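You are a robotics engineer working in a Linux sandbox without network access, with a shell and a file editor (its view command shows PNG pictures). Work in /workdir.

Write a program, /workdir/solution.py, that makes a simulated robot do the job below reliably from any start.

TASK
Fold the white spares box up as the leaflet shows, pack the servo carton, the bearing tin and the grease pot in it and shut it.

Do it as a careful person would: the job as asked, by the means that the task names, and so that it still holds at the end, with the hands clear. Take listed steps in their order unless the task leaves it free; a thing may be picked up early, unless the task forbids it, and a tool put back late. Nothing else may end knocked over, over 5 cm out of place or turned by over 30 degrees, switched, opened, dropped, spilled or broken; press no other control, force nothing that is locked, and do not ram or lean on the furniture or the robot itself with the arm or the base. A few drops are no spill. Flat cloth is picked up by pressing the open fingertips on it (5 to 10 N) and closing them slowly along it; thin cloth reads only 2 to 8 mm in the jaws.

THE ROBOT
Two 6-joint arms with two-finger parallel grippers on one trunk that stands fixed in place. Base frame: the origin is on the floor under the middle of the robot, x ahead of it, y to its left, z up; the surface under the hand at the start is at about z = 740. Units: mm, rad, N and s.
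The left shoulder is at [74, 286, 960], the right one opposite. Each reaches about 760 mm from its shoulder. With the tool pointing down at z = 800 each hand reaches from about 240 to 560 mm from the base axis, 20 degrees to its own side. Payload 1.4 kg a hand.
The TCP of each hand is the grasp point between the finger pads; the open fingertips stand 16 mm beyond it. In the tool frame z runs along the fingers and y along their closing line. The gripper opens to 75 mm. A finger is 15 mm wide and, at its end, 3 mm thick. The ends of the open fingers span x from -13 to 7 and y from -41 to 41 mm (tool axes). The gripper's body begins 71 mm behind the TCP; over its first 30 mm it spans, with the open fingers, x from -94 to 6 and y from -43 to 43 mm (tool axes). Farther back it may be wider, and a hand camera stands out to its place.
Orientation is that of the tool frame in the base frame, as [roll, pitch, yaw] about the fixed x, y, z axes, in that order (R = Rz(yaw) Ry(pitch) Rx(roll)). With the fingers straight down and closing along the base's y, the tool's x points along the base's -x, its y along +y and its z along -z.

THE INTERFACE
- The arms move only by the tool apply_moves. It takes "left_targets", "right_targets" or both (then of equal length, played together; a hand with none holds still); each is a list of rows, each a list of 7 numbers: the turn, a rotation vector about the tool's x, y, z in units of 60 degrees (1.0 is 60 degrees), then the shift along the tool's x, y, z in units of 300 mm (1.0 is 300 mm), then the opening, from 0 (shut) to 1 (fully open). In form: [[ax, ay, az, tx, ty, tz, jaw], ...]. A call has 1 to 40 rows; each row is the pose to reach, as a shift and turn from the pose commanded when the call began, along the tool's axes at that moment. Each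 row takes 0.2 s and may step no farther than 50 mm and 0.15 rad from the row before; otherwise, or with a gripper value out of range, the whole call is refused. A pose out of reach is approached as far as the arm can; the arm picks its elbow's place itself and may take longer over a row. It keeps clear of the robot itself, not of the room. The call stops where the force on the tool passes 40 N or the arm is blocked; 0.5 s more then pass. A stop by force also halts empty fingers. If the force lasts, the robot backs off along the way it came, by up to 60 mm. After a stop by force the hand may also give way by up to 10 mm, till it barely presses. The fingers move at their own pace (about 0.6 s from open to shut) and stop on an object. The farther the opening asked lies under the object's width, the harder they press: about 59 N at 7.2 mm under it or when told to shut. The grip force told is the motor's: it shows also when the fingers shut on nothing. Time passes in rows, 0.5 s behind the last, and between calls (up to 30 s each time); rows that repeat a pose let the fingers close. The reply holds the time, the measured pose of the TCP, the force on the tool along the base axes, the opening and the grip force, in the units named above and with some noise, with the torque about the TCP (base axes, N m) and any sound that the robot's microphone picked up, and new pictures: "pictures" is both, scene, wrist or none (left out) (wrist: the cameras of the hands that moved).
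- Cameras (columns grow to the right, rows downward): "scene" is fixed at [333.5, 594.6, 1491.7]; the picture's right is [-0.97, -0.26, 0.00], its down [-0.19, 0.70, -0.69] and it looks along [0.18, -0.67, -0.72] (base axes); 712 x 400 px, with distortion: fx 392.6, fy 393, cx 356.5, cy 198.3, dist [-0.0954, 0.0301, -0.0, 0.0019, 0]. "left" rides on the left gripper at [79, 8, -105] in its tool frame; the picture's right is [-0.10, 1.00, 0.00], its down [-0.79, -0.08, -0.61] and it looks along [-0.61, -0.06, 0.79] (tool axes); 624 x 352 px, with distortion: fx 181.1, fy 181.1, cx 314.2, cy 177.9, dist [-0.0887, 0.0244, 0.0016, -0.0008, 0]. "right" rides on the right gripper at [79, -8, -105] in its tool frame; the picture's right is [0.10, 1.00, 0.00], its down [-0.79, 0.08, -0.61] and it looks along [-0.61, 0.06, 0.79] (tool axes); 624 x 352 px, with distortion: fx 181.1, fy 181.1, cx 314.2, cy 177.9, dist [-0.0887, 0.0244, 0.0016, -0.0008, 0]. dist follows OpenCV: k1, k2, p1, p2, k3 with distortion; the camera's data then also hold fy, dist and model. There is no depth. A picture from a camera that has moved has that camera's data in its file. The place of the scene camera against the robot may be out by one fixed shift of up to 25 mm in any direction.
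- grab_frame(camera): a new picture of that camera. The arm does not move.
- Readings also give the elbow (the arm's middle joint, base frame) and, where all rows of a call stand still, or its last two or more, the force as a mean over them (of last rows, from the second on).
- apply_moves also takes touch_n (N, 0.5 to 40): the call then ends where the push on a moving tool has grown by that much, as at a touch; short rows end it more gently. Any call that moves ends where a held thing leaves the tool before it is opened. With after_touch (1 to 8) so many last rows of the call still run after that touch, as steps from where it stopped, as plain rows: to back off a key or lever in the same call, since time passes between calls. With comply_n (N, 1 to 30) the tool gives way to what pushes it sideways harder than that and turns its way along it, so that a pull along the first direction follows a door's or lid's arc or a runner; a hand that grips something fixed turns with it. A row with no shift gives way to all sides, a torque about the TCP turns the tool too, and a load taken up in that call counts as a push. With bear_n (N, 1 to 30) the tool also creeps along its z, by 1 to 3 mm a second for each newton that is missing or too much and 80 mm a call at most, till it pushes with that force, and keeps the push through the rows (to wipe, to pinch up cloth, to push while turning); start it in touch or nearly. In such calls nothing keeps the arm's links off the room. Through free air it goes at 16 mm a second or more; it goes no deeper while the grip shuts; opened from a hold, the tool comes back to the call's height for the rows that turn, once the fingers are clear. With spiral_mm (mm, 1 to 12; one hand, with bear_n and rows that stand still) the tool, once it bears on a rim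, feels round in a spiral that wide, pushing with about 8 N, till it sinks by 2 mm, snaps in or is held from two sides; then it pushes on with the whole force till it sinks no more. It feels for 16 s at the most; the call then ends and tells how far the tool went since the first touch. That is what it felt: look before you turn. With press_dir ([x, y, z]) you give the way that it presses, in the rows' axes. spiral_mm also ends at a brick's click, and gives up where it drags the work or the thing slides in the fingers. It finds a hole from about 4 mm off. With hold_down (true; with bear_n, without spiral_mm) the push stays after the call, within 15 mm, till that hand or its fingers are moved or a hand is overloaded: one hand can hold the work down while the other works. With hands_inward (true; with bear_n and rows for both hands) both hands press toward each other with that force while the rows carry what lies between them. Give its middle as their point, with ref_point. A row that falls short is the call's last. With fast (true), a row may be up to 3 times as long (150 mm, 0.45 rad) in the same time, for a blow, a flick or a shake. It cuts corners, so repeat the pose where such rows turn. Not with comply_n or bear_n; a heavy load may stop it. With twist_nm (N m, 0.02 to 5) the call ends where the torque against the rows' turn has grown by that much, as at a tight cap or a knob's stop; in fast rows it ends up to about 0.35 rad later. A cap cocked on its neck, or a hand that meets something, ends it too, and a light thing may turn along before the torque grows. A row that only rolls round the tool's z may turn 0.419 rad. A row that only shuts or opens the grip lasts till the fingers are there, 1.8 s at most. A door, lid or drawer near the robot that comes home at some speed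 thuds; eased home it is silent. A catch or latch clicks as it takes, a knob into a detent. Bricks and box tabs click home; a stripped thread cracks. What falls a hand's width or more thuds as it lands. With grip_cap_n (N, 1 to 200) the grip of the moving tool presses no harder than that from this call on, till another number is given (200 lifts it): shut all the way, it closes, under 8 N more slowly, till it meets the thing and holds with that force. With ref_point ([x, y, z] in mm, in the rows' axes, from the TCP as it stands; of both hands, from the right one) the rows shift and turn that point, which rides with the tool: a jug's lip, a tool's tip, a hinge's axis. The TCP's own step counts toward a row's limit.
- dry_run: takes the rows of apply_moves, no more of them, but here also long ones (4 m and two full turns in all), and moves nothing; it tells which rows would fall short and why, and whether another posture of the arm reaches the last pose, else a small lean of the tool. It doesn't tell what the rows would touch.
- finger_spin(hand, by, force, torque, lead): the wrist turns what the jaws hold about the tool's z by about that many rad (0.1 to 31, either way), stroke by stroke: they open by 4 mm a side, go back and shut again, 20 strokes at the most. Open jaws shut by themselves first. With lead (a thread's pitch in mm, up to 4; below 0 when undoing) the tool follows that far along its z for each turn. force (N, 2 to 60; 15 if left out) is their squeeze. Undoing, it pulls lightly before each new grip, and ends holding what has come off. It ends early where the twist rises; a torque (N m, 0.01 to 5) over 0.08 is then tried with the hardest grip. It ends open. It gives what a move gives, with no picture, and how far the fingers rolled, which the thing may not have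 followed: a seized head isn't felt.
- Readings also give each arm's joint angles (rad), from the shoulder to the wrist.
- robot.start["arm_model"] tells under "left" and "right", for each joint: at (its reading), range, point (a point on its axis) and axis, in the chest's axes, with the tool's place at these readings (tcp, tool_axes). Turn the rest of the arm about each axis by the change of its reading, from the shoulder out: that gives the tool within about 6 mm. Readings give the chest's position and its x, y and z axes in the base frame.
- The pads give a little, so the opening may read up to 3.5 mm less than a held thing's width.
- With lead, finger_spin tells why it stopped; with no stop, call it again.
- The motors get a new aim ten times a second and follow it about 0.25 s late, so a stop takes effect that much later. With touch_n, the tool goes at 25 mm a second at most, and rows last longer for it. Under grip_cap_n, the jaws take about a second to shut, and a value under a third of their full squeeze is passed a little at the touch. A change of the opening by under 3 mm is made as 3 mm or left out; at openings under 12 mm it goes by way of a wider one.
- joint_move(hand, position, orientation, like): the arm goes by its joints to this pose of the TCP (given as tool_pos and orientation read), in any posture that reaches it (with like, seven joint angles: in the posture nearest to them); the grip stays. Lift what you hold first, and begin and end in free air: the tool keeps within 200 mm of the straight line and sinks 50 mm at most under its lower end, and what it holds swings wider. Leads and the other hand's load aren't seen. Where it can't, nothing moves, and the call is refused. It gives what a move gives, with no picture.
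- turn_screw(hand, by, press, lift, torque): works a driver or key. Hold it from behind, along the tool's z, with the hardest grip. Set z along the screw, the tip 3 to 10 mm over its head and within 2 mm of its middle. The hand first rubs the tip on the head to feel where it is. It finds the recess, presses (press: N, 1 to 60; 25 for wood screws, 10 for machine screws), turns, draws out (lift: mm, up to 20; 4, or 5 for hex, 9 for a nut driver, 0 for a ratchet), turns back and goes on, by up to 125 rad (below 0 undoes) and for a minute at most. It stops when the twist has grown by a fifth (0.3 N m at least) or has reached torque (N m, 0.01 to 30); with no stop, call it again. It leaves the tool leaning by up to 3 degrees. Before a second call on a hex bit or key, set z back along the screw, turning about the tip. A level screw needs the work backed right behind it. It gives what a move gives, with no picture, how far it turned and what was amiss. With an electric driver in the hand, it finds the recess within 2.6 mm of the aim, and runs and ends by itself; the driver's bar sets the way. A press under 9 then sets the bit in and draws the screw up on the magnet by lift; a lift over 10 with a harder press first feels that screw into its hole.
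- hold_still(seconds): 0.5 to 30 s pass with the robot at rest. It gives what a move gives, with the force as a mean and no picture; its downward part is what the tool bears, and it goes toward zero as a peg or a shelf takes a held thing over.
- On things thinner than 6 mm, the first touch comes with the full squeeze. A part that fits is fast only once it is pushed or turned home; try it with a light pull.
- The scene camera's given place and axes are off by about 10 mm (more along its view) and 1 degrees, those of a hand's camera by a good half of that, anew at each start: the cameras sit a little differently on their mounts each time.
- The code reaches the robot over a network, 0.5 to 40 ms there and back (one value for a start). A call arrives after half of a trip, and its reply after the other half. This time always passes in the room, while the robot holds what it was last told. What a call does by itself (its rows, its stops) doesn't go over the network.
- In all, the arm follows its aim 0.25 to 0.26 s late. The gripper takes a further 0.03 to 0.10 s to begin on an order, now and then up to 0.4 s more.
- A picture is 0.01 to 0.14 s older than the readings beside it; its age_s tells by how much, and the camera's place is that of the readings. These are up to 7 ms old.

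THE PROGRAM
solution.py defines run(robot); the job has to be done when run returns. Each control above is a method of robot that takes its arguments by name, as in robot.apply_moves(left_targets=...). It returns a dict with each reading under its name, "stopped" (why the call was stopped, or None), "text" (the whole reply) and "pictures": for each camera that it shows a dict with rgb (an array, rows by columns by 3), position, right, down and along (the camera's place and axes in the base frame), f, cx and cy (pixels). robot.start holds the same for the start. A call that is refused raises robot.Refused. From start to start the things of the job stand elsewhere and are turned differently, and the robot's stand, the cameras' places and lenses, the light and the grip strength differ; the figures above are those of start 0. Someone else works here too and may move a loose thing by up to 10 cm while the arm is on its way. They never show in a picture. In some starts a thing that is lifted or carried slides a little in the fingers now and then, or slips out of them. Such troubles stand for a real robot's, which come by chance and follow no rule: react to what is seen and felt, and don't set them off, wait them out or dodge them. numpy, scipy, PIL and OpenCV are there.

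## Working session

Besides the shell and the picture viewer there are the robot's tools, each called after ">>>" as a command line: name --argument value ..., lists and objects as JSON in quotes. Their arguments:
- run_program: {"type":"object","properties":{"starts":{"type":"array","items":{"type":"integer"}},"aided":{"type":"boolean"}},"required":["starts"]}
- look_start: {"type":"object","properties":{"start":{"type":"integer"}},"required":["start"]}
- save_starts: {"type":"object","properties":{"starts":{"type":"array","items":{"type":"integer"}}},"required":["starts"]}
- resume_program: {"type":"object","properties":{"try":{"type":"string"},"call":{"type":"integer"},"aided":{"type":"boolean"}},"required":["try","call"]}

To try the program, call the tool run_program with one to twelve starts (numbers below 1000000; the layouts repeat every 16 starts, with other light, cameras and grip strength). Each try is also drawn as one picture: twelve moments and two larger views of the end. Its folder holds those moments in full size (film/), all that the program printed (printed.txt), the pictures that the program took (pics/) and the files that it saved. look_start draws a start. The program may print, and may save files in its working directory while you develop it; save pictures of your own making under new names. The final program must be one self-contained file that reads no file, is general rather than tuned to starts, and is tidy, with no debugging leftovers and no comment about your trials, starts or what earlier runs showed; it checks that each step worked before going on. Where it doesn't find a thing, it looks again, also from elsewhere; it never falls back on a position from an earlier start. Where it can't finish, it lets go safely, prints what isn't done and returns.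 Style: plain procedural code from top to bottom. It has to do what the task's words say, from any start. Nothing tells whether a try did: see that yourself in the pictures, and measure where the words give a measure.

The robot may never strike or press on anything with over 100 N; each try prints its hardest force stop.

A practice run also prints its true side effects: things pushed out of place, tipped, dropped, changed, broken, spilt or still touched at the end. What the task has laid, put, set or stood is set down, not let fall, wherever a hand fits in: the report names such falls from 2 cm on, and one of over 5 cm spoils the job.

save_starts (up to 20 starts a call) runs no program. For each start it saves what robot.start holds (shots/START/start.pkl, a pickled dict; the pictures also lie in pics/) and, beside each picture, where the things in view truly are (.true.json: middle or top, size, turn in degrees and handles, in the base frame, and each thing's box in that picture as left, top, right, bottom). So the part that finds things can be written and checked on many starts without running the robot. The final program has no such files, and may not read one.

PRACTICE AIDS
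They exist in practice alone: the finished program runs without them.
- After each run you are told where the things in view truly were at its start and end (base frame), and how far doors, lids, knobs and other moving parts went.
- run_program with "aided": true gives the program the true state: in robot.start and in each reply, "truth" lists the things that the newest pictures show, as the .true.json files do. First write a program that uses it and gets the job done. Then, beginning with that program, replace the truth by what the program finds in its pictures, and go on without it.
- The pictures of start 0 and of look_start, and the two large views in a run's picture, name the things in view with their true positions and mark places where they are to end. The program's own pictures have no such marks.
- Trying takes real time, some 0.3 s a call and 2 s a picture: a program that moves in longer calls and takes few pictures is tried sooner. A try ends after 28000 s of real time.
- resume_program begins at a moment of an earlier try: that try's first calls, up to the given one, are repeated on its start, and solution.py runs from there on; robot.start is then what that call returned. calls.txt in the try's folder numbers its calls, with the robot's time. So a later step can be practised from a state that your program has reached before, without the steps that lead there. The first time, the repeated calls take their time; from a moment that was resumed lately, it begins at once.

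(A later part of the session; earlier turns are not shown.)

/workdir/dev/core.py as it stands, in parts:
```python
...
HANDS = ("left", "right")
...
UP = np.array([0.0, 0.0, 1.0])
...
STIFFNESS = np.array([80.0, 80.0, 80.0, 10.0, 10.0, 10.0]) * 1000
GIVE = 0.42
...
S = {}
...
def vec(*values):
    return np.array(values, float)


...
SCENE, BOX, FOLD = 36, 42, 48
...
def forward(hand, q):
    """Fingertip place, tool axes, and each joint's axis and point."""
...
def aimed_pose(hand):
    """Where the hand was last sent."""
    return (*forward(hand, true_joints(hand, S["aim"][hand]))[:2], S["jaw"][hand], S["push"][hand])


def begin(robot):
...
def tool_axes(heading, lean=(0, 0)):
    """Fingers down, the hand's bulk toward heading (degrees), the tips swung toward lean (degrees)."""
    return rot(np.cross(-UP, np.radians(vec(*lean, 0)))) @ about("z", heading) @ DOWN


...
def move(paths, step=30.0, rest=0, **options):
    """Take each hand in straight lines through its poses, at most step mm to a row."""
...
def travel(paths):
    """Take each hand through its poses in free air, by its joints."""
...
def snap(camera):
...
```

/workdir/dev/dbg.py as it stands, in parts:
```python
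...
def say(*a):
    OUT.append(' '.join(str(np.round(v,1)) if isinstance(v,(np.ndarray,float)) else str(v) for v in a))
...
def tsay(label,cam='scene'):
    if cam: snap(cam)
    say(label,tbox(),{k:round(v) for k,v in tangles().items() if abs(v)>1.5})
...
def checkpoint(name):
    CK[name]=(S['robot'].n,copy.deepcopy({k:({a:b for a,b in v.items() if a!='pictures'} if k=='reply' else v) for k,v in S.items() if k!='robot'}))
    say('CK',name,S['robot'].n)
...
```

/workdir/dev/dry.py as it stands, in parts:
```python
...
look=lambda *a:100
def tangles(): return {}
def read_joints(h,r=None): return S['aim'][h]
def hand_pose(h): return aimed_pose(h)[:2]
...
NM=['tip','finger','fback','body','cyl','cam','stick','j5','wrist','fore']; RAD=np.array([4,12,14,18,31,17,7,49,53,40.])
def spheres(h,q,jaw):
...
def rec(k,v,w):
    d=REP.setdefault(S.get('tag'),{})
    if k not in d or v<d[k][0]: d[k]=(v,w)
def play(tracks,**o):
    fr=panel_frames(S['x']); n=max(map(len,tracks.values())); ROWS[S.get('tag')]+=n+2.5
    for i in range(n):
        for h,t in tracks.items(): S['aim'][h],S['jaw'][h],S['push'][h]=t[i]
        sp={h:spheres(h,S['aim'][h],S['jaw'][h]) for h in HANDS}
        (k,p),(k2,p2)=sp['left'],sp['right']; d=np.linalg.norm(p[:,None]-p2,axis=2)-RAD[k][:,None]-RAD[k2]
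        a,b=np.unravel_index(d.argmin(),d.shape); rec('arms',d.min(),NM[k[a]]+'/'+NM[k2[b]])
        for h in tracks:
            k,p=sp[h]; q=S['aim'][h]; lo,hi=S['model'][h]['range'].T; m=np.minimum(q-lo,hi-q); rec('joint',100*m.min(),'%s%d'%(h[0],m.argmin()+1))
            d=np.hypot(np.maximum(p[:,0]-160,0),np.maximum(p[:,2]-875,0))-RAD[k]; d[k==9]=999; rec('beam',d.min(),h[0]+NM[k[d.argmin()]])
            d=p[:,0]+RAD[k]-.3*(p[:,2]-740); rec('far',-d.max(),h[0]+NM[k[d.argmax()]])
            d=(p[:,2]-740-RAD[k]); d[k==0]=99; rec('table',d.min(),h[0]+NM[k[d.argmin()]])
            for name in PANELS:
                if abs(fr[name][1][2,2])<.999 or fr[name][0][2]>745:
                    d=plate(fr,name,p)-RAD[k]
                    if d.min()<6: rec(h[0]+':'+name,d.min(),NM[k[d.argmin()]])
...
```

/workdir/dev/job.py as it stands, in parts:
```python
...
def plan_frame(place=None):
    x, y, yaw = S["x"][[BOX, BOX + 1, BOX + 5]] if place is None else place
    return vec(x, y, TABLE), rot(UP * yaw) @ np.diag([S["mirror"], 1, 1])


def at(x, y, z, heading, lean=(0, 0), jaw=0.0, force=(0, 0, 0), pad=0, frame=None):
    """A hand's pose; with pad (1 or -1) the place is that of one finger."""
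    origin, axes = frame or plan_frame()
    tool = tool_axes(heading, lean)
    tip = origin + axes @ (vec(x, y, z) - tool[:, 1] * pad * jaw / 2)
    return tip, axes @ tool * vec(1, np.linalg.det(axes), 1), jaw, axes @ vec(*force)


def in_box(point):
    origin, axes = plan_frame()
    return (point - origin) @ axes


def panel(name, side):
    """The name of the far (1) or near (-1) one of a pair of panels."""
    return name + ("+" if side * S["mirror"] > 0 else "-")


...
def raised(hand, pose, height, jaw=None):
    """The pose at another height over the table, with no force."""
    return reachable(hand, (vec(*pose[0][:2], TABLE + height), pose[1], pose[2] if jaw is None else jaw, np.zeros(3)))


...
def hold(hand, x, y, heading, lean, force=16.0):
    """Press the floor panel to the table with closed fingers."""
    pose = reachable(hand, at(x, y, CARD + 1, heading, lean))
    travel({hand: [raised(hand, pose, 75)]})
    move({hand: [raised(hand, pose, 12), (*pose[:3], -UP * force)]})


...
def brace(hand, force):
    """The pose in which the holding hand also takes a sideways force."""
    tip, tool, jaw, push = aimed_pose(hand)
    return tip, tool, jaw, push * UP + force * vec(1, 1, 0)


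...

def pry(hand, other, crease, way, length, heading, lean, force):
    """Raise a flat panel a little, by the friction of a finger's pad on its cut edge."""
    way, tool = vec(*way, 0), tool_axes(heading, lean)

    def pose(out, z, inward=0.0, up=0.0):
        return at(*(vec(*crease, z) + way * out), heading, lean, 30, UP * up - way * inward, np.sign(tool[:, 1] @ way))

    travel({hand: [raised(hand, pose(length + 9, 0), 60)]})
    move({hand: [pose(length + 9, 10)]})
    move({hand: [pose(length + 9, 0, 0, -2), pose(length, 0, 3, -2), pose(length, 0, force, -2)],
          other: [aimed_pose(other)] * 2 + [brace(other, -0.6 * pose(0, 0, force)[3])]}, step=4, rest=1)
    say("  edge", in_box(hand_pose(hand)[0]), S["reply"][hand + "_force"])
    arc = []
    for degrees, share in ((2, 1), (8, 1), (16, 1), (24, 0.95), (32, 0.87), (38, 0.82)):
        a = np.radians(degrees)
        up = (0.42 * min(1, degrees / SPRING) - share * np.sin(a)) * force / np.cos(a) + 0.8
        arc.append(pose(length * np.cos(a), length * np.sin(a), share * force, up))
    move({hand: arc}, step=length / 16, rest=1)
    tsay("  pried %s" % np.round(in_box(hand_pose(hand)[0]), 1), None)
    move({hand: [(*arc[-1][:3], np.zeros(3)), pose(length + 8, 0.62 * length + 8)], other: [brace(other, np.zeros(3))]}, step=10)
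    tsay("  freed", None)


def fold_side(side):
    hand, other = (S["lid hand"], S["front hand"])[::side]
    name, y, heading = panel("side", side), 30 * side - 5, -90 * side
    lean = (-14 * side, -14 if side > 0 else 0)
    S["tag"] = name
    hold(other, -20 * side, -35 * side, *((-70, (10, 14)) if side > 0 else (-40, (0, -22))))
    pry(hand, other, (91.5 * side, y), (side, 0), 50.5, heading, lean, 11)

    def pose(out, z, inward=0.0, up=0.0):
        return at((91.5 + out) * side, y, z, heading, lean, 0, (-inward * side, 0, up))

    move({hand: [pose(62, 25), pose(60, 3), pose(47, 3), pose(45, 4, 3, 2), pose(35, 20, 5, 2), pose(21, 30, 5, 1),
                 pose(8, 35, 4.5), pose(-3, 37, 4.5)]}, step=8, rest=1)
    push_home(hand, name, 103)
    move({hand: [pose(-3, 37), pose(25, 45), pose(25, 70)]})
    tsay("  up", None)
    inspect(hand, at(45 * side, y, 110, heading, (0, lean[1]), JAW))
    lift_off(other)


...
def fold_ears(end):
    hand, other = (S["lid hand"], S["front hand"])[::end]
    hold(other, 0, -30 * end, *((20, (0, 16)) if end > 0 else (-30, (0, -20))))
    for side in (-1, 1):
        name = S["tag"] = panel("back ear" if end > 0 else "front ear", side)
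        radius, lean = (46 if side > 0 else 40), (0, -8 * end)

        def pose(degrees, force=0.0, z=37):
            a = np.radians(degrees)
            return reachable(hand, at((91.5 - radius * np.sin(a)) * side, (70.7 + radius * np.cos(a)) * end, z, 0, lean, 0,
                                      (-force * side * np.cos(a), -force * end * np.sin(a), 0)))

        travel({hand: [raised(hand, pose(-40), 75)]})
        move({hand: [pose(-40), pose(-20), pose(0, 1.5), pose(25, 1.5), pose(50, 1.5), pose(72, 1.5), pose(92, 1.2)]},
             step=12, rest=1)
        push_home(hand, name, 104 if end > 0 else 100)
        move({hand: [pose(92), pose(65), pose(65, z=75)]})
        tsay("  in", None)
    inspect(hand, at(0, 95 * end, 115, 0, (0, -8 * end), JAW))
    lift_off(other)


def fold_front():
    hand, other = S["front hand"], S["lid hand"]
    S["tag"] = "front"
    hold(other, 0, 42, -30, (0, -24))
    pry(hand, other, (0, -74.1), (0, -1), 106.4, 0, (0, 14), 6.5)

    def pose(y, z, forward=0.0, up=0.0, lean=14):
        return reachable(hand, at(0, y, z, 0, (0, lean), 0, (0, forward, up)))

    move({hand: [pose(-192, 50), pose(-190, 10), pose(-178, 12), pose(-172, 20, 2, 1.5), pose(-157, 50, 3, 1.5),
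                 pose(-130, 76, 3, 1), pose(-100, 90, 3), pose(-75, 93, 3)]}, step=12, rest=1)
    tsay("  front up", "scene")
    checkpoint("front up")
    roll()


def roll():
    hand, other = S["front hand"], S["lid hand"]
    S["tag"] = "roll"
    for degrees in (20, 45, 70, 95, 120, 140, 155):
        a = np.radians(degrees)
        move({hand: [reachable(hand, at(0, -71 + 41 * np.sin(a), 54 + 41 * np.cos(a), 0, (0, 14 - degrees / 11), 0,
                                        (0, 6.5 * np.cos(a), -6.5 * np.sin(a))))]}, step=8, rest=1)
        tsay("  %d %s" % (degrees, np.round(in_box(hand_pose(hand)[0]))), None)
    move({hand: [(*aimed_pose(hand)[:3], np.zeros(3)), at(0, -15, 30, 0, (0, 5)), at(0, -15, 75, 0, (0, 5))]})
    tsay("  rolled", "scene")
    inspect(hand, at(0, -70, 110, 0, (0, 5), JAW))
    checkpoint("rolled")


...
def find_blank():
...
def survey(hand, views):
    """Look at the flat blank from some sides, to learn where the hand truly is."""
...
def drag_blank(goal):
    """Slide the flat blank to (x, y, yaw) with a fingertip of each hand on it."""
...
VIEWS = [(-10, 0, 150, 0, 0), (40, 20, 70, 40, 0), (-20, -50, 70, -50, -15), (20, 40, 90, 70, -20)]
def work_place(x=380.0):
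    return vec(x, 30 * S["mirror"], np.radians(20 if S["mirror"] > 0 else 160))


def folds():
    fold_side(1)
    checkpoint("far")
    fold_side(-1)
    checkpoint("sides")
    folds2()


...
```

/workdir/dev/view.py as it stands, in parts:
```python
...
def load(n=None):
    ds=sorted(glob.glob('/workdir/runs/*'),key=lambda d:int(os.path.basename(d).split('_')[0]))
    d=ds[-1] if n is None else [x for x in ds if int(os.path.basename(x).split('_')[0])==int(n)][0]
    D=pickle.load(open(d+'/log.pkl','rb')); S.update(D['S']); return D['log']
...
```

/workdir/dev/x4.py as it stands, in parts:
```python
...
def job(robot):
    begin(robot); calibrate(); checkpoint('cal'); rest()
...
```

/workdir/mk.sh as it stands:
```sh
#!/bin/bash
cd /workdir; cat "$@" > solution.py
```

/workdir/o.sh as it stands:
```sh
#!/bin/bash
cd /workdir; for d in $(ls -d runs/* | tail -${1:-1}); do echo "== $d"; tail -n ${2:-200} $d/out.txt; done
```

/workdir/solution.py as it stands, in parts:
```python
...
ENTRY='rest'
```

```bash
cd /workdir; python3 - <<'E'
s=open('dev/job.py').read()
s=s.replace('''name, y, heading = panel("side", side), 30 * side - 5, -90 * side
    lean = (-14 * side, -14 if side > 0 else 0)''','''name, y, heading = panel("side", side), 35 * side - 10, -90 * side
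    lean = (-8 * side, -12 * side)''')
s=s.replace("hold(other, -20 * side, -35 * side, *((-70, (10, 14)) if side > 0 else (-40, (0, -22))))","hold(other, -25 * side, -45 * side, *((-70, (12, 20)) if side > 0 else (-10, (0, -28))))")
s=s.replace("heading, lean, 30, UP * up","heading, lean, 50, UP * up")
s=s.replace("hold(other, 0, -30 * end, *((20, (0, 16)) if end > 0 else (-30, (0, -20))))","hold(other, 0, -40 * end, *((0, (0, 22)) if end > 0 else (-10, (0, -22))))")
s=s.replace("hold(other, 0, 42, -30, (0, -24))","hold(other, 0, 45, -10, (0, -28))")
open('dev/job.py','w').write(s)
E
python3 dev/dry.py 'folds()' | grep -v push_home;  python3 dev/dry.py 'folds()' 380 30 20 -1| grep -v push_home
```

```text
side+        26s arms=26(fback/body) far=-568(lj5) l:side+=-1(tip)
side-        34s arms=30(fback/body) beam=17(rbody) far=-488(rj5) r:side-=-1(tip)
back ear-     7s beam=13(lcam) far=-394(lfback) l:back ear-=-4(tip)
back ear+    13s far=-511(lj5) l:back ear+=-3(tip)
front ear-    6s far=-439(rj5) r:front ear-=-3(tip)
front ear+   10s joint=13(r4) far=-571(rfback) r:front ear+=-3(tip) l:back ear+=2(fback)
front        18s far=-532(rj5) l:back ear+=0(fback)
roll         11s arms=21(j5/j5) joint=24(r4) far=-461(rfback)
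side-        26s arms=26(body/fback) far=-568(rj5) r:side-=-1(tip)
side+        34s arms=30(body/fback) beam=17(lbody) far=-488(lj5) l:side+=-1(tip)
back ear+     7s beam=13(rcam) far=-394(rfback) r:back ear+=-4(tip)
back ear-    13s far=-511(rj5) r:back ear-=-3(tip)
front ear+    6s far=-439(lj5) l:front ear+=-3(tip)
front ear-   10s joint=13(l4) far=-571(lfback) l:front ear-=-3(tip) r:back ear-=2(fback)
front        18s far=-532(lj5) r:back ear-=0(fback)
roll         11s arms=22(j5/j5) joint=24(l4) far=-461(lfback)
```

```bash
cd /workdir; python3 - <<'E'
s=open('dev/job.py').read()
s=s.replace("hold(other, 0, 45, -10, (0, -28))","hold(other, -20, 42, -10, (0, -25))")
s=s.replace("(0, 14 - degrees / 11), 0,","(0, 14 - degrees / 20), 0,")
open('dev/job.py','w').write(s)
E
cat > dev/x5.py <<'E'
def job(robot):
    begin(robot); S['tag']='find'; find_blank(); say('scene',S['x'][BOX:BOX+6])
    for h in HANDS: survey(h,VIEWS[:2])
    checkpoint('seen'); S['tag']='drag'
    drag_blank(work_place())
    for h in HANDS: survey(h,VIEWS)
    checkpoint('placed')
    folds()
E
python3 dev/dry.py 'folds()' | tail -2; ./mk.sh dev/core.py dev/job.py dev/x5.py dev/dbg.py
```

```text
front        18s far=-532(rj5)
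roll         11s arms=12(j5/j5) joint=24(r4) far=-467(rj5)
```

>>> run_program --starts '[0,14]' --aided true

```text
start 0: the program ran to its end; ended at 111 s after 62 calls; force stops 1, the hardest at 40 N; side effects: spares box is still touched; picture: runs/015_start0/film.png
truly, at the start (base frame, mm): white spares box middle [419.0, -33.0, 741.0], turned 28.0 degrees; servo carton middle [520.0, -328.0, 750.0], turned 93.0 degrees; white spares box inside top [418.0, -31.0, 743.0], turned 28.0 degrees; bearing tin middle [435.0, -281.0, 749.0], turned -64.0 degrees; grease pot middle [580.0, -243.0, 750.0], turned -107.0 degrees; white spares box left back ear middle [269.0, -1.0, 741.0], turned to 0.0 degrees (shut 90.0, open 0.0); white spares box left lid wing middle [231.0, 90.0, 741.0], turned to 0.0 degrees (shut 90.0, open 0.0); white spares box back wall middle [372.0, 55.0, 741.0], turned to -0.0 degrees (shut 90.0, open 0.0); white spares box lid middle [326.0, 138.0, 741.0], turned to -0.0 degrees (shut 90.0, open 0.0); white spares box left front ear middle [364.0, -177.0, 741.0], turned to -0.0 degrees (shut 90.0, open 0.0); white spares box left side middle [316.0, -89.0, 741.0], turned to 0.0 degrees (shut 90.0, open 0.0); white spares box lid flap middle [284.0, 217.0, 741.0], turned to 0.0 degrees (shut 90.0, open 0.0); white spares box right lid wing middle [418.0, 191.0, 741.0], turned to 0.0 degrees (shut 90.0, open 0.0); white spares box right back ear middle [475.0, 110.0, 741.0], turned to 0.0 degrees (shut 90.0, open 0.0); white spares box wall top middle [480.0, -146.0, 741.0], turned to -0.0 degrees (shut 90.0, open 0.0); white spares box inner wall middle [494.0, -171.0, 741.0], turned to -0.0 degrees (shut 90.0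, open 0.0)
truly, at the end (base frame, mm): white spares box middle [374.0, 16.0, 741.0], turned 25.0 degrees; servo carton middle [520.0, -328.0, 750.0], turned 93.0 degrees; white spares box inside top [373.0, 17.0, 743.0], turned 25.0 degrees; bearing tin middle [435.0, -281.0, 749.0], turned -64.0 degrees; grease pot middle [580.0, -243.0, 750.0], turned -107.0 degrees; white spares box back wall middle [331.0, 106.0, 742.0], turned to 0.0 degrees (shut 90.0, open 0.0); white spares box left front ear middle [311.0, -125.0, 742.0], turned to 0.0 degrees (shut 90.0, open 0.0); white spares box left side middle [268.0, -35.0, 742.0], turned to 0.1 degrees (shut 90.0, open 0.0); white spares box right back ear middle [429.0, 152.0, 761.0], turned to 0.0 degrees (shut 90.0, open 0.0); white spares box right side middle [472.0, 63.0, 761.0], turned to 48.4 degrees (shut 90.0, open 0.0); white spares box front wall middle [417.0, -74.0, 742.0], turned to 0.3 degrees (shut 90.0, open 0.0); white spares box wall top middle [429.0, -100.0, 742.0], turned to -0.1 degrees (shut 90.0, open 0.0); white spares box lid middle [290.0, 191.0, 742.0], turned to -0.0 degrees (shut 90.0, open 0.0); white spares box left back ear middle [225.0, 55.0, 742.0], turned to 0.0 degrees (shut 90.0, open 0.0); white spares box inner wall middle [441.0, -126.0, 742.0], turned to 0.1 degrees (shut 90.0, open 0.0); white spares box right lid wing middle [385.0, 240.0, 742.0], turned to 0.1 degrees (shut 90.0, open 0.0)
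truly, parts that move: white spares box left back ear turns from 90 (shut) to 0 (open) degrees: 0 at the start, 0 to 0 on the way, 0 at the end; white spares box left lid wing turns from 90 (shut) to 0 (open) degrees: 0 at the start, 0 to 0.1 on the way, 0.1 at the end; white spares box back wall turns from 90 (shut) to 0 (open) degrees: -0 at the start, -0.1 to 0.1 on the way, 0 at the end; white spares box lid turns from 90 (shut) to 0 (open) degrees: -0 at the start, -0 to -0 on the way, -0 at the end; white spares box left front ear turns from 90 (shut) to 0 (open) degrees: -0 at the start, -0 to -0 on the way, 0 at the end; white spares box left side turns from 90 (shut) to 0 (open) degrees: 0 at the start, 0 to 0.1 on the way, 0.1 at the end; white spares box lid flap turns from 90 (shut) to 0 (open) degrees: 0 at the start, 0 to 0.1 on the way, 0.1 at the end; white spares box right lid wing turns from 90 (shut) to 0 (open) degrees: 0 at the start, 0 to 0.1 on the way, 0.1 at the end

start 14: the program ran to its end; ended at 119 s after 62 calls; force stops 0; side effects: spares box is still touched; picture: runs/015_start14/film.png
truly, at the start (base frame, mm): white spares box middle [424.0, 61.0, 741.0], turned 8.0 degrees; servo carton middle [335.0, -195.0, 750.0], turned 60.0 degrees; white spares box inside top [424.0, 63.0, 743.0], turned 8.0 degrees; bearing tin middle [350.0, -319.0, 749.0], turned 143.0 degrees; grease pot middle [445.0, -208.0, 750.0], turned 8.0 degrees; white spares box left side middle [308.0, 45.0, 741.0], turned to 0.0 degrees (shut 90.0, open 0.0); white spares box left back ear middle [295.0, 143.0, 741.0], turned to 0.0 degrees (shut 90.0, open 0.0); white spares box left front ear middle [322.0, -54.0, 741.0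], turned to -0.0 degrees (shut 90.0, open 0.0); white spares box back wall middle [410.0, 160.0, 741.0], turned to -0.0 degrees (shut 90.0, open 0.0); white spares box left lid wing middle [291.0, 242.0, 741.0], turned to 0.0 degrees (shut 90.0, open 0.0); white spares box front wall middle [438.0, -38.0, 741.0], turned to -0.0 degrees (shut 90.0, open 0.0); white spares box wall top middle [442.0, -66.0, 741.0], turned to -0.0 degrees (shut 90.0, open 0.0); white spares box inner wall middle [446.0, -94.0, 741.0], turned to -0.0 degrees (shut 90.0, open 0.0); white spares box lid middle [397.0, 253.0, 741.0], turned to 0.0 degrees (shut 90.0, open 0.0); white spares box right side middle [540.0, 77.0, 741.0], turned to 0.0 degrees (shut 90.0, open 0.0); white spares box right back ear middle [526.0, 176.0, 741.0], turned to 0.0 degrees (shut 90.0, open 0.0)
truly, at the end (base frame, mm): white spares box middle [387.0, 28.0, 741.0], turned 24.0 degrees; white spares box inside top [387.0, 29.0, 743.0], turned 24.0 degrees; grease pot middle [445.0, -208.0, 750.0], turned 8.0 degrees; white spares box back wall middle [346.0, 119.0, 742.0], turned to 0.3 degrees (shut 90.0, open 0.0); white spares box left side middle [280.0, -21.0, 742.0], turned to 0.1 degrees (shut 90.0, open 0.0); white spares box right side middle [494.0, 76.0, 744.0], turned to 4.9 degrees (shut 90.0, open 0.0); white spares box right back ear middle [453.0, 166.0, 744.0], turned to 0.1 degrees (shut 90.0, open 0.0); white spares box left front ear middle [322.0, -112.0, 742.0], turned to 0.2 degrees (shut 90.0, open 0.0); white spares box front wall middle [428.0, -64.0, 742.0], turned to 0.4 degrees (shut 90.0, open 0.0); white spares box wall top middle [440.0, -90.0, 742.0], turned to -0.1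 degrees (shut 90.0, open 0.0); white spares box inner wall middle [452.0, -116.0, 742.0], turned to 0.1 degrees (shut 90.0, open 0.0); white spares box lid middle [308.0, 205.0, 742.0], turned to -0.4 degrees (shut 90.0, open 0.0); white spares box left back ear middle [240.0, 70.0, 742.0], turned to 0.5 degrees (shut 90.0, open 0.0); white spares box right lid wing middle [403.0, 251.0, 742.0], turned to 0.1 degrees (shut 90.0, open 0.0); white spares box right front ear middle [535.0, -16.0, 744.0], turned to 0.3 degrees (shut 90.0, open 0.0); white spares box left lid wing middle [209.0, 164.0, 742.0], turned to 0.2 degrees (shut 90.0, open 0.0)
truly, parts that move: white spares box left side turns from 90 (shut) to 0 (open) degrees: 0 at the start, 0 to 0.1 on the way, 0.1 at the end; white spares box left back ear turns from 90 (shut) to 0 (open) degrees: 0 at the start, 0 to 0.5 on the way, 0.5 at the end; white spares box left front ear turns from 90 (shut) to 0 (open) degrees: -0 at the start, -0 to 0.2 on the way, 0.2 at the end; white spares box back wall turns from 90 (shut) to 0 (open) degrees: -0 at the start, -0 to 0.3 on the way, 0.3 at the end; white spares box left lid wing turns from 90 (shut) to 0 (open) degrees: 0 at the start, 0 to 0.2 on the way, 0.2 at the end; white spares box front wall turns from 90 (shut) to 0 (open) degrees: -0 at the start, -0 to 0.4 on the way, 0.4 at the end; white spares box wall top turns from 90 (shut) to 0 (open) degrees: -0 at the start, -0.1 to -0 on the way, -0.1 at the end; white spares box inner wall turns from 90 (shut) to 0 (open) degrees: -0 at the start, -0 to 0.1 on the way, 0.1 at the end
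```

```bash
cd /workdir; ./o.sh 2 | cut -c1-200
```

```text
== runs/015_start0
scene [422.4 -26.7  -0.   -0.    0.    0.5]
left True True
left 116 149 tip change [12.3 13.8 -2.6] box [425.2 -23.6]
right True True
right 117 152 tip change [-1.3 -0.2 -0.1] box [429.3 -24.2]
CK seen 14
down [array([-1.,  0.,  3.]), array([-2.,  1.,  1.])] ([419.0, -33.0, 742.0], 28.0, 0) {}
drag [417. -11.  28.] [array([1., 1., 3.]), array([2., 0., 1.])] ([411.0, -21.0, 742.0], 27.0, 0) {}
drag [405.   3.  25.] [array([1., 1., 4.]), array([4., 1., 1.])] ([401.0, -9.0, 742.0], 25.0, 0) {}
drag [392.  16.  23.] [array([2., 2., 4.]), array([4., 1., 1.])] ([390.0, 3.0, 742.0], 23.0, 0) {}
drag [380.  30.  20.] [array([2., 2., 4.]), array([5., 1., 1.])] ([380.0, 14.0, 742.0], 21.0, 0) {}
dragged [389.  22.  23.] ([380.0, 14.0, 742.0], 21.0, 0) {}
left True True
left 120 154 tip change [-1.2  2.2  0.9] box [389.6  23.1]
left 88 135 tip change [-3.1  5.8 -2. ] box [386.1  24.4]
left 103 153 tip change [-2.6  1.5 -0.1] box [386.   26.6]
right True True
right 124 156 tip change [-0.   0.5  0.1] box [386.1  26.4]
right 128 179 tip change [ 0.6 -0.8 -0.7] box [385.6  25.7]
right 130 170 tip change [-1.2 -0.6  1.9] box [385.3  25.2]
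CK placed 41
  edge [113.5  25.    4.7] [11.4, 4.2, 2.2]
  pried [102.1  39.8  25.1] ([373.0, 17.0, 741.0], 26.0, 0) {'side+': 22}
  freed ([373.0, 17.0, 741.0], 26.0, 0) {'side+': 5}
  push side+ 86.5 51.2 4.5 74.0
  push side+ 110.9 45.9 5.7 98.8
  up ([373.0, 17.0, 741.0], 26.0, 0) {'side+': 48}
  seen {'side+': 95}
CK far 54
  edge [-126.7  -43.9    3.5] [-15.6, -7.3, 4.8]
EXC Trouble('a move ended early: stopped in row 8 (left hand): the force on the tool passed its limit at 40 N (the readings are from after the stop); the commanded pose is now the measured one') [('ru
at exc ([374.0, 16.0, 741.0], 25.0, 0) {'side+': 48}
== runs/015_start14
scene [ 4.224e+02  7.940e+01 -0.000e+00  0.000e+00 -0.000e+00  1.000e-01]
left True True
left 123 154 tip change [-3.9 -2.8  1.1] box [414.5  62.4]
right True True
right 24 146 tip change [-0.6 -1.9  0.4] box [426.5  73.8]
CK seen 14
down [array([-3., -0.,  0.]), array([-3.,  2.,  0.])] ([424.0, 61.0, 742.0], 8.0, 0) {}
drag [415.  63.  12.] [array([-3., -2.,  1.]), array([-1.,  1.,  0.])] ([415.0, 51.0, 742.0], 10.0, 0) {}
drag [403.  52.  15.] [array([-1., -1.,  1.]), array([1., 1., 0.])] ([407.0, 43.0, 742.0], 12.0, 0) {}
drag [392.  41.  17.] [array([-1., -1.,  1.]), array([ 2.,  2., -0.])] ([398.0, 34.0, 742.0], 14.0, 0) {}
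drag [380.  30.  20.] [array([ 1., -2.,  1.]), array([ 2.,  1., -0.])] ([388.0, 25.0, 742.0], 16.0, 0) {}
dragged [392.  37.  17.] ([388.0, 25.0, 742.0], 16.0, 0) {}
left True True
left 123 156 tip change [-0.5  0.5 -0. ] box [389.5  38.3]
left 109 134 tip change [-3.8  7.1 -0.8] box [384.7  42.9]
left 111 160 tip change [ 5.4 -3.5  1.2] box [386.8  38.9]
right True True
right 116 148 tip change [1.3 1.  0.4] box [389.6  40. ]
right 124 173 tip change [3.6 3.9 0.1] box [391.5  42.3]
right 129 166 tip change [-0.9 -0.2  2. ] box [391.3  41.6]
CK placed 41
  edge [114.5  23.7   6.8] [11.7, 4.0, 3.0]
  pried [103.5  39.4  24.2] ([381.0, 28.0, 741.0], 20.0, 0) {'side+': 19}
  freed ([381.0, 28.0, 741.0], 20.0, 0) {'side+': 3}
  push side+ 144.5 49.5 4.5 4.9
  up ([381.0, 29.0, 741.0], 20.0, 0) {'side+': 5}
  seen {'side+': 129}
CK far 53
  edge [-116.8  -44.9    7.6] [-12.0, -7.1, 5.8]
  pried [-31.5 -29.   69.7] ([387.0, 28.0, 741.0], 24.0, 0) {'side+': 5}
  freed ([387.0, 28.0, 741.0], 24.0, 0) {'side+': 5}
EXC Trouble('the fingers missed the side-') [('run', 1017), ('job', 971), ('folds', 954), ('fold_side', 815), ('push_home', 767), ('pushed_to', 759)]
at exc ([387.0, 28.0, 741.0], 24.0, 0) {'side+': 5}
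```

```bash
cd /workdir
cat > rs.py <<'E'
#!/usr/bin/env python3
# rs.py RUN[_startN] CKNAME ENTRY : append the checkpoint to solution.py; prints try and call for resume_program
import sys,glob,pickle,base64,os
d=[x for x in sorted(glob.glob('/workdir/runs/*')) if os.path.basename(x).lstrip('0')==sys.argv[1] or os.path.basename(x).lstrip('0').split('_')[0]==sys.argv[1]][0]
ck=pickle.load(open(d+'/log.pkl','rb'))['ck'][sys.argv[2]]
open('/workdir/solution.py','a').write('\nRESUME=%r\nENTRY=%r\n'%(base64.b64encode(pickle.dumps(ck)),sys.argv[3]))
print('try',os.path.basename(d),'call',ck[0])
E
python3 - <<'E'
s=open('dev/view.py').read()
s=s.replace("[x for x in ds if int(os.path.basename(x).split('_')[0])==int(n)][0]","[x for x in ds if str(n) in (os.path.basename(x).lstrip('0'),os.path.basename(x).lstrip('0').split('_')[0])][0]")
open('dev/view.py','w').write(s)
import sys; sys.path.insert(0,'dev')
from view import *
L=load('15_start0'); t=L[0]['wall']; c=0
tot={'move':[0,0,0],'snap':[0,0,0],'fit':[0,0,0]}
for a,b in zip(L,L[1:]):
    k=b['kind']; 
    if k not in tot: continue
    tot[k][0]+=1; tot[k][1]+=b['wall']-a['wall']
    if k=='move': tot[k][2]+=b['reply']['clock']-c; c=b['reply']['clock']
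print(tot, L[-1]['wall']-t)
E
cat > dev/x6.py <<'E'
def job(robot): pass
def rest():
    side=1
    hand, other = (S["lid hand"], S["front hand"])[::side]
    name, y, heading = panel("side", side), 0, -90 * side
    lean = (-8 * side, -12 * side)
    S["tag"] = name
    hold(other, -35, 0, -70, (16, 14))
    pry(hand, other, (91.5 * side, y), (side, 0), 50.5, heading, lean, 11)
    def pose(out, z, inward=0.0, up=0.0):
        return at((91.5 + out) * side, y, z, heading, lean, 0, (-inward * side, 0, up))
    def go(l,*ps):
        move({hand:list(ps)},step=8,rest=1); A=plan_frame()[1]; tsay('%s %s F%s'%(l,np.round(in_box(hand_pose(hand)[0])-vec(91.5,0,0),1),np.round(S['reply'][hand+'_force']@A,1)),None)
    go('a',pose(62, 25), pose(60, 3), pose(47, 3), pose(45, 4, 3, 2), pose(35, 18, 5, 2))
    go('b',pose(21, 26, 5, 1))
    go('rel',pose(21,26),pose(50,15))
    go('c',pose(21, 26, 5, 1),pose(8, 30, 5))
    go('d',pose(0, 32, 6))
    go('rel',pose(0,32),pose(20,28))
    go('rel',pose(45,22))
    go('e',pose(8, 30, 5),pose(-8, 32, 7))
    go('f',pose(-12, 31, 7,-2))
    go('rel',pose(-12,31),pose(5,30))
    go('rel',pose(35,25))
    go('g',pose(0, 32, 6),pose(-12, 32, 7,-2),pose(-22, 30, 6,-4))
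    go('h',pose(-28, 26, 5,-6))
    go('rel',pose(-22,30),pose(-10,34),pose(5,30))
    go('rel',pose(35,25))
    S['robot'].hold_still(seconds=5); go('wait',pose(35,70))
    snap('scene')
    checkpoint('bent')
E
python3 - <<'E'
s=open('/workdir/dev/job.py').read()
s=s.replace("-0.6 * pose(0, 0, force)[3]","-0.8 * pose(0, 0, force)[3]")
open('/workdir/dev/job.py','w').write(s)
E
./mk.sh dev/core.py dev/job.py dev/x6.py dev/dbg.py; ./rs.py 15_start0 placed rest; python3 dev/dry.py "exec(open('/workdir/dev/x6.py').read().replace('S[\'robot\'].hold_still(seconds=5); ','').replace('; A=plan','#'));rest()"
```

```text
{'move': [42, 137.1345763206482, 110.3], 'snap': [16, 23.15547513961792, 0], 'fit': [15, 3.3915867805480957, 0]} 163.6816382408142
try 015_start0 call 41
side+        45s arms=29(body/j5) joint=8(l4) far=-576(lj5)
```

>>> resume_program --try "015_start0" --call 41 --aided true

```text
start 0: the program ran to its end; ended at 78 s after 8 calls; force stops 0; side effects: spares box is still touched; spares box right side is still touched; picture: runs/016_start0/film.png
truly, at the start (base frame, mm): white spares box middle [419.0, -33.0, 741.0], turned 28.0 degrees; servo carton middle [520.0, -328.0, 750.0], turned 93.0 degrees; white spares box inside top [418.0, -31.0, 743.0], turned 28.0 degrees; bearing tin middle [435.0, -281.0, 749.0], turned -64.0 degrees; grease pot middle [580.0, -243.0, 750.0], turned -107.0 degrees; white spares box left back ear middle [269.0, -1.0, 741.0], turned to 0.0 degrees (shut 90.0, open 0.0); white spares box left lid wing middle [231.0, 90.0, 741.0], turned to 0.0 degrees (shut 90.0, open 0.0); white spares box back wall middle [372.0, 55.0, 741.0], turned to -0.0 degrees (shut 90.0, open 0.0); white spares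 box lid middle [326.0, 138.0, 741.0], turned to -0.0 degrees (shut 90.0, open 0.0); white spares box left front ear middle [364.0, -177.0, 741.0], turned to -0.0 degrees (shut 90.0, open 0.0); white spares box left side middle [316.0, -89.0, 741.0], turned to 0.0 degrees (shut 90.0, open 0.0); white spares box lid flap middle [284.0, 217.0, 741.0], turned to 0.0 degrees (shut 90.0, open 0.0); white spares box right lid wing middle [418.0, 191.0, 741.0], turned to 0.0 degrees (shut 90.0, open 0.0); white spares box right back ear middle [475.0, 110.0, 741.0], turned to 0.0 degrees (shut 90.0, open 0.0); white spares box wall top middle [480.0, -146.0, 741.0], turned to -0.0 degrees (shut 90.0, open 0.0); white spares box inner wall middle [494.0, -171.0, 741.0], turned to -0.0 degrees (shut 90.0, open 0.0)
truly, at the end (base frame, mm): white spares box middle [389.0, 19.0, 741.0], turned 20.0 degrees; servo carton middle [520.0, -328.0, 750.0], turned 93.0 degrees; white spares box inside top [389.0, 21.0, 743.0], turned 20.0 degrees; bearing tin middle [435.0, -281.0, 749.0], turned -64.0 degrees; white spares box right side middle [499.0, 60.0, 743.0], turned to 2.4 degrees (shut 90.0, open 0.0); white spares box left side middle [280.0, -22.0, 742.0], turned to 0.2 degrees (shut 90.0, open 0.0); white spares box right back ear middle [464.0, 153.0, 743.0], turned to 0.0 degrees (shut 90.0, open 0.0); white spares box front wall middle [424.0, -74.0, 742.0], turned to 0.2 degrees (shut 90.0, open 0.0); white spares box right front ear middle [534.0, -33.0, 743.0], turned to 0.1 degrees (shut 90.0, open 0.0); white spares box back wall middle [354.0, 113.0, 742.0], turned to 0.1 degrees (shut 90.0, open 0.0); white spares box left front ear middle [315.0, -115.0,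 742.0], turned to 0.0 degrees (shut 90.0, open 0.0); white spares box left back ear middle [245.0, 71.0, 742.0], turned to 0.3 degrees (shut 90.0, open 0.0); white spares box wall top middle [434.0, -101.0, 742.0], turned to -0.1 degrees (shut 90.0, open 0.0); white spares box inner wall middle [444.0, -128.0, 742.0], turned to 0.1 degrees (shut 90.0, open 0.0); white spares box right lid wing middle [420.0, 241.0, 742.0], turned to 0.1 degrees (shut 90.0, open 0.0); white spares box lid middle [321.0, 201.0, 742.0], turned to -0.1 degrees (shut 90.0, open 0.0)
truly, parts that move: white spares box left back ear turns from 90 (shut) to 0 (open) degrees: 0 at the start, 0 to 0.3 on the way, 0.3 at the end; white spares box left lid wing turns from 90 (shut) to 0 (open) degrees: 0 at the start, 0 to 0.1 on the way, 0.1 at the end; white spares box back wall turns from 90 (shut) to 0 (open) degrees: -0 at the start, -0.1 to 0.1 on the way, 0.1 at the end; white spares box lid turns from 90 (shut) to 0 (open) degrees: -0 at the start, -0.1 to -0 on the way, -0.1 at the end; white spares box left front ear turns from 90 (shut) to 0 (open) degrees: -0 at the start, -0 to -0 on the way, 0 at the end; white spares box left side turns from 90 (shut) to 0 (open) degrees: 0 at the start, 0 to 0.2 on the way, 0.2 at the end; white spares box lid flap turns from 90 (shut) to 0 (open) degrees: 0 at the start, 0 to 0.1 on the way, 0.1 at the end; white spares box right lid wing turns from 90 (shut) to 0 (open) degrees: 0 at the start, 0 to 0.1 on the way, 0.1 at the end
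```

```bash
cd /workdir; ./o.sh | cut -c1-200
```

```text
== runs/016_start0
  edge [113.7   2.    4.2] [11.4, 4.7, 3.3]
EXC Trouble('a move ended early: row 2 (row 2: the arm would meet the other arm; short by 3.0 mm and 0.0 rad)') [('run', 1039), ('rest', 972), ('pry', 796), ('move', 324), ('play', 301)]
at exc ([389.0, 19.0, 741.0], 20.0, 0) {'side+': 2}
```

```bash
cd /workdir
python3 - <<'E'
s=open('/workdir/dev/job.py').read()
a=s.index('def pry('); b=s.index('def fold_side(')
s=s[:a]+'''def pry(hand, other, crease, way, length, heading, lean, force):
    """Raise a flat panel a little, by the friction of a finger's pad on its cut edge."""
    way, tool = vec(*way, 0), tool_axes(heading, lean)
    pad = np.sign(tool[:, 1] @ way)

    def pose(out, z, inward=0.0, up=0.0):
        return at(*(vec(*crease, z) + way * out), heading, lean, 40, UP * up - way * inward, pad)

    def finger():
        place = in_box(hand_pose(hand)[0]) + tool[:, 1] * pad * 20 - vec(*crease, 0)
        return place @ way, place[2]

    travel({hand: [raised(hand, pose(length + 9, 0), 60)]})
    move({hand: [pose(length + 9, 10), pose(length + 9, 0, 0, -5)]}, rest=1)
    say("  down", np.array(finger()), S["reply"][hand + "_force"])
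    move({hand: [pose(length, 0, 4, -4), pose(length, 0, force, -4)],
          other: [aimed_pose(other), brace(other, -0.5 * pose(0, 0, force)[3])]}, step=4, rest=1)
    say("  edge", np.array(finger()), S["reply"][hand + "_force"])
    ground = finger()[1]
    for rise in range(0, 60, 6):
        z = min(rise, 0.62 * length)
        a = np.arcsin(z / length)
        move({hand: [pose(length * np.cos(a), z, force, 1 + 0.25 * (rise - z))]}, step=3, rest=1)
        tsay("  pried %s %s" % (np.round(finger(), 1), S["reply"][hand + "_force"]), None)
        if finger()[1] - ground > 0.58 * length:
            break
    move({hand: [(*aimed_pose(hand)[:3], np.zeros(3)), pose(length + 8, 0.62 * length + 8)], other: [brace(other, np.zeros(3))]}, step=10)
    tsay("  freed", None)


'''+s[b:]
open('/workdir/dev/job.py','w').write(s)
s=open('/workdir/dev/x6.py').read()
s=s.replace("hold(other, -35, 0, -70, (16, 14))","hold(other, -60, -15, -70, (14, 12), 22)")
open('/workdir/dev/x6.py','w').write(s)
s=open('/workdir/dev/dry.py').read()
s=s.replace("""        for h in tracks:
            k,p=sp[h]""","""        def led(h):
            q=S['aim'][h]; tip,_,ax,P=forward(h,q); return q+np.cross(ax,tip-P)@S['push'][h]/STIFFNESS
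        (k,p),(k2,p2)=[spheres(h,led(h),S['jaw'][h]) for h in HANDS]; p=p+GIVE*S['push']['left']; p2=p2+GIVE*S['push']['right']; d=np.linalg.norm(p[:,None]-p2,axis=2)-RAD[k][:,None]-RAD[k2]
        a,b=np.unravel_index(d.argmin(),d.shape); rec('arms',d.min(),'C:'+NM[k[a]]+'/'+NM[k2[b]])
        for h,kk,pp in (('left',k,p),('right',k2,p2)):
            q=led(h); lo,hi=S['model'][h]['range'].T; m=np.minimum(q-lo,hi-q)+.05; rec('joint',100*m.min(),'C:%s%d'%(h[0],m.argmin()+1))
            d=np.hypot(np.maximum(pp[:,0]-160,0),np.maximum(pp[:,2]-875,0))-RAD[kk]; d[kk==9]=999; rec('beam',d.min(),'C:'+h[0]+NM[kk[d.argmin()]])
        for h in tracks:
            k,p=sp[h]""")
s=s.replace("def tangles()","S['reply']=collections.defaultdict(lambda:np.zeros(3)); S['robot'].hold_still=nop\ndef tangles()")
open('/workdir/dev/dry.py','w').write(s)
E
./mk.sh dev/core.py dev/job.py dev/x6.py dev/dbg.py; ./rs.py 15_start0 placed rest; python3 dev/dry.py "exec(open('/workdir/dev/x6.py').read());rest()" 386 25 22 1
```

```text
try 015_start0 call 41
side+        49s joint=5(l4) beam=39(C:rcam) far=-580(lj5)
```

>>> resume_program --try "015_start0" --call 41 --aided true

```text
start 0: the program ran to its end; ended at 75 s after 6 calls; force stops 1, the hardest at 40 N; side effects: spares box is still touched; picture: runs/017_start0/film.png
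truly, at the start (base frame, mm): white spares box middle [419.0, -33.0, 741.0], turned 28.0 degrees; servo carton middle [520.0, -328.0, 750.0], turned 93.0 degrees; white spares box inside top [418.0, -31.0, 743.0], turned 28.0 degrees; bearing tin middle [435.0, -281.0, 749.0], turned -64.0 degrees; grease pot middle [580.0, -243.0, 750.0], turned -107.0 degrees; white spares box left back ear middle [269.0, -1.0, 741.0], turned to 0.0 degrees (shut 90.0, open 0.0); white spares box left lid wing middle [231.0, 90.0, 741.0], turned to 0.0 degrees (shut 90.0, open 0.0); white spares box back wall middle [372.0, 55.0, 741.0], turned to -0.0 degrees (shut 90.0, open 0.0); white spares box lid middle [326.0, 138.0, 741.0], turned to -0.0 degrees (shut 90.0, open 0.0); white spares box left front ear middle [364.0, -177.0, 741.0], turned to -0.0 degrees (shut 90.0, open 0.0); white spares box left side middle [316.0, -89.0, 741.0], turned to 0.0 degrees (shut 90.0, open 0.0); white spares box lid flap middle [284.0, 217.0, 741.0], turned to 0.0 degrees (shut 90.0, open 0.0); white spares box right lid wing middle [418.0, 191.0, 741.0], turned to 0.0 degrees (shut 90.0, open 0.0); white spares box right back ear middle [475.0, 110.0, 741.0], turned to 0.0 degrees (shut 90.0, open 0.0); white spares box wall top middle [480.0, -146.0, 741.0], turned to -0.0 degrees (shut 90.0, open 0.0); white spares box inner wall middle [494.0, -171.0, 741.0], turned to -0.0 degrees (shut 90.0, open 0.0)
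truly, at the end (base frame, mm): white spares box middle [380.0, 16.0, 741.0], turned 21.0 degrees; servo carton middle [520.0, -328.0, 750.0], turned 93.0 degrees; white spares box inside top [379.0, 17.0, 743.0], turned 21.0 degrees; bearing tin middle [435.0, -281.0, 749.0], turned -64.0 degrees; grease pot middle [580.0, -243.0, 750.0], turned -107.0 degrees; white spares box right side middle [489.0, 58.0, 742.0], turned to 0.0 degrees (shut 90.0, open 0.0); white spares box left side middle [271.0, -27.0, 742.0], turned to 0.2 degrees (shut 90.0, open 0.0); white spares box left front ear middle [307.0, -120.0, 742.0], turned to 0.0 degrees (shut 90.0, open 0.0); white spares box right back ear middle [454.0, 150.0, 742.0], turned to 0.0 degrees (shut 90.0, open 0.0); white spares box right front ear middle [525.0, -36.0, 742.0], turned to 0.0 degrees (shut 90.0, open 0.0); white spares box front wall middle [416.0, -78.0, 742.0], turned to 0.2 degrees (shut 90.0, open 0.0); white spares box wall top middle [426.0, -105.0, 742.0], turned to -0.1 degrees (shut 90.0, open 0.0); white spares box left back ear middle [235.0, 66.0, 742.0], turned to 0.1 degrees (shut 90.0, open 0.0); white spares box back wall middle [344.0, 109.0, 742.0], turned to 0.0 degrees (shut 90.0, open 0.0); white spares box inner wall middle [436.0, -131.0, 742.0], turned to 0.1 degrees (shut 90.0, open 0.0); white spares box right lid wing middle [408.0, 238.0, 742.0], turned to 0.1 degrees (shut 90.0, open 0.0)
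truly, parts that move: white spares box left back ear turns from 90 (shut) to 0 (open) degrees: 0 at the start, 0 to 0.1 on the way, 0.1 at the end; white spares box left lid wing turns from 90 (shut) to 0 (open) degrees: 0 at the start, 0 to 0.1 on the way, 0.1 at the end; white spares box back wall turns from 90 (shut) to 0 (open) degrees: -0 at the start, -0 to -0 on the way, 0 at the end; white spares box lid turns from 90 (shut) to 0 (open) degrees: -0 at the start, -0 to -0 on the way, 0 at the end; white spares box left front ear turns from 90 (shut) to 0 (open) degrees: -0 at the start, -0 to -0 on the way, 0 at the end; white spares box left side turns from 90 (shut) to 0 (open) degrees: 0 at the start, 0 to 0.2 on the way, 0.2 at the end; white spares box lid flap turns from 90 (shut) to 0 (open) degrees: 0 at the start, 0 to 0.1 on the way, 0.1 at the end; white spares box right lid wing turns from 90 (shut) to 0 (open) degrees: 0 at the start, 0 to 0.1 on the way, 0.1 at the end
```

```bash
cd /workdir; ./o.sh | cut -c1-200
```

```text
== runs/017_start0
EXC Trouble('a move ended early: stopped in row 5 (left hand): the force on the tool passed its limit at 40 N (the readings are from after the stop); the commanded pose is now the measured one') [('ru
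at exc ([380.0, 16.0, 741.0], 21.0, 0) {}
```

```bash
cd /workdir; python3 - <<'E'
import sys; sys.path.insert(0,'dev')
from view import *
for run,n in (('17',5),('15_start0',4)):
    L=load(run)
    for e in L[-n:]:
        r=e.get('reply')
        if r and 'clock' in r and 'left_tool_pos' in r:
            print(e['kind'],r['clock'],r['stopped'],[(r[h+'_tool_pos'],r[h+'_force'],np.round(e['sent'][h][0]-16*e['sent'][h][1][:,2]).tolist()) for h in HANDS],e['text'][:3])
E
```

```text
move 67.2 None [([333.8, 323.2, 900.9], [1.5, 0.6, 0.2], [332.0, 325.0, 902.0]), ([327.6, -33.0, 822.8], [0.7, 0.2, 1.4], [324.0, -33.0, 819.0])] []
move 69.8 None [([333.7, 323.2, 900.9], [0.9, -0.4, -0.8], [332.0, 325.0, 902.0]), ([319.6, -42.7, 748.7], [-4.8, -5.9, 34.6], [275.0, -97.0, 690.0])] []
move 72.8 None [([503.4, 60.3, 819.8], [-6.8, 1.9, -0.3], [502.0, 58.0, 817.0]), ([319.3, -42.3, 748.7], [-4.1, -6.2, 33.6], [275.0, -97.0, 690.0])] []
move 74.2 stopped in row 5 (left hand): the force on the tool passed its limit at 40 N (the readings are from after the stop); the commanded pose is now the measured one [([501.0, 60.6, 763.9], [1.3, -1.3, 0.5], [491.0, 66.0, 735.0]), ([321.9, -35.5, 754.9], [0.2, 0.0, 1.3], [275.0, -97.0, 690.0])] ['stops so far: 1, the hardest at 40 N', 'stopped in row 5 (left hand): the force on the tool passed its limit at 40 N (the readings are from after the stop); the commanded pose is now the measured one']
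move 105.6 None [([367.7, 73.9, 762.6], [-2.0, 1.5, 22.8], [326.0, 112.0, 708.0]), ([280.2, -96.3, 764.3], [0.2, 1.2, 1.6], [279.0, -98.0, 760.0])] []
move 108.2 None [([362.4, 73.4, 760.7], [5.1, 6.3, 23.4], [280.0, 104.0, 710.0]), ([286.1, -91.7, 754.2], [-15.6, -7.3, 4.8], [373.0, -36.0, 789.0])] []
move 110.3 stopped in row 8 (left hand): the force on the tool passed its limit at 40 N (the readings are from after the stop); the commanded pose is now the measured one [([367.2, 68.6, 768.4], [0.6, -1.2, 2.1], [280.0, 104.0, 710.0]), ([297.7, -85.3, 764.0], [-0.3, -0.5, 0.0], [371.0, -38.0, 823.0])] ['stops so far: 1, the hardest at 40 N', 'stopped in row 8 (left hand): the force on the tool passed its limit at 40 N (the readings are from after the stop); the commanded pose is now the measured one']
```

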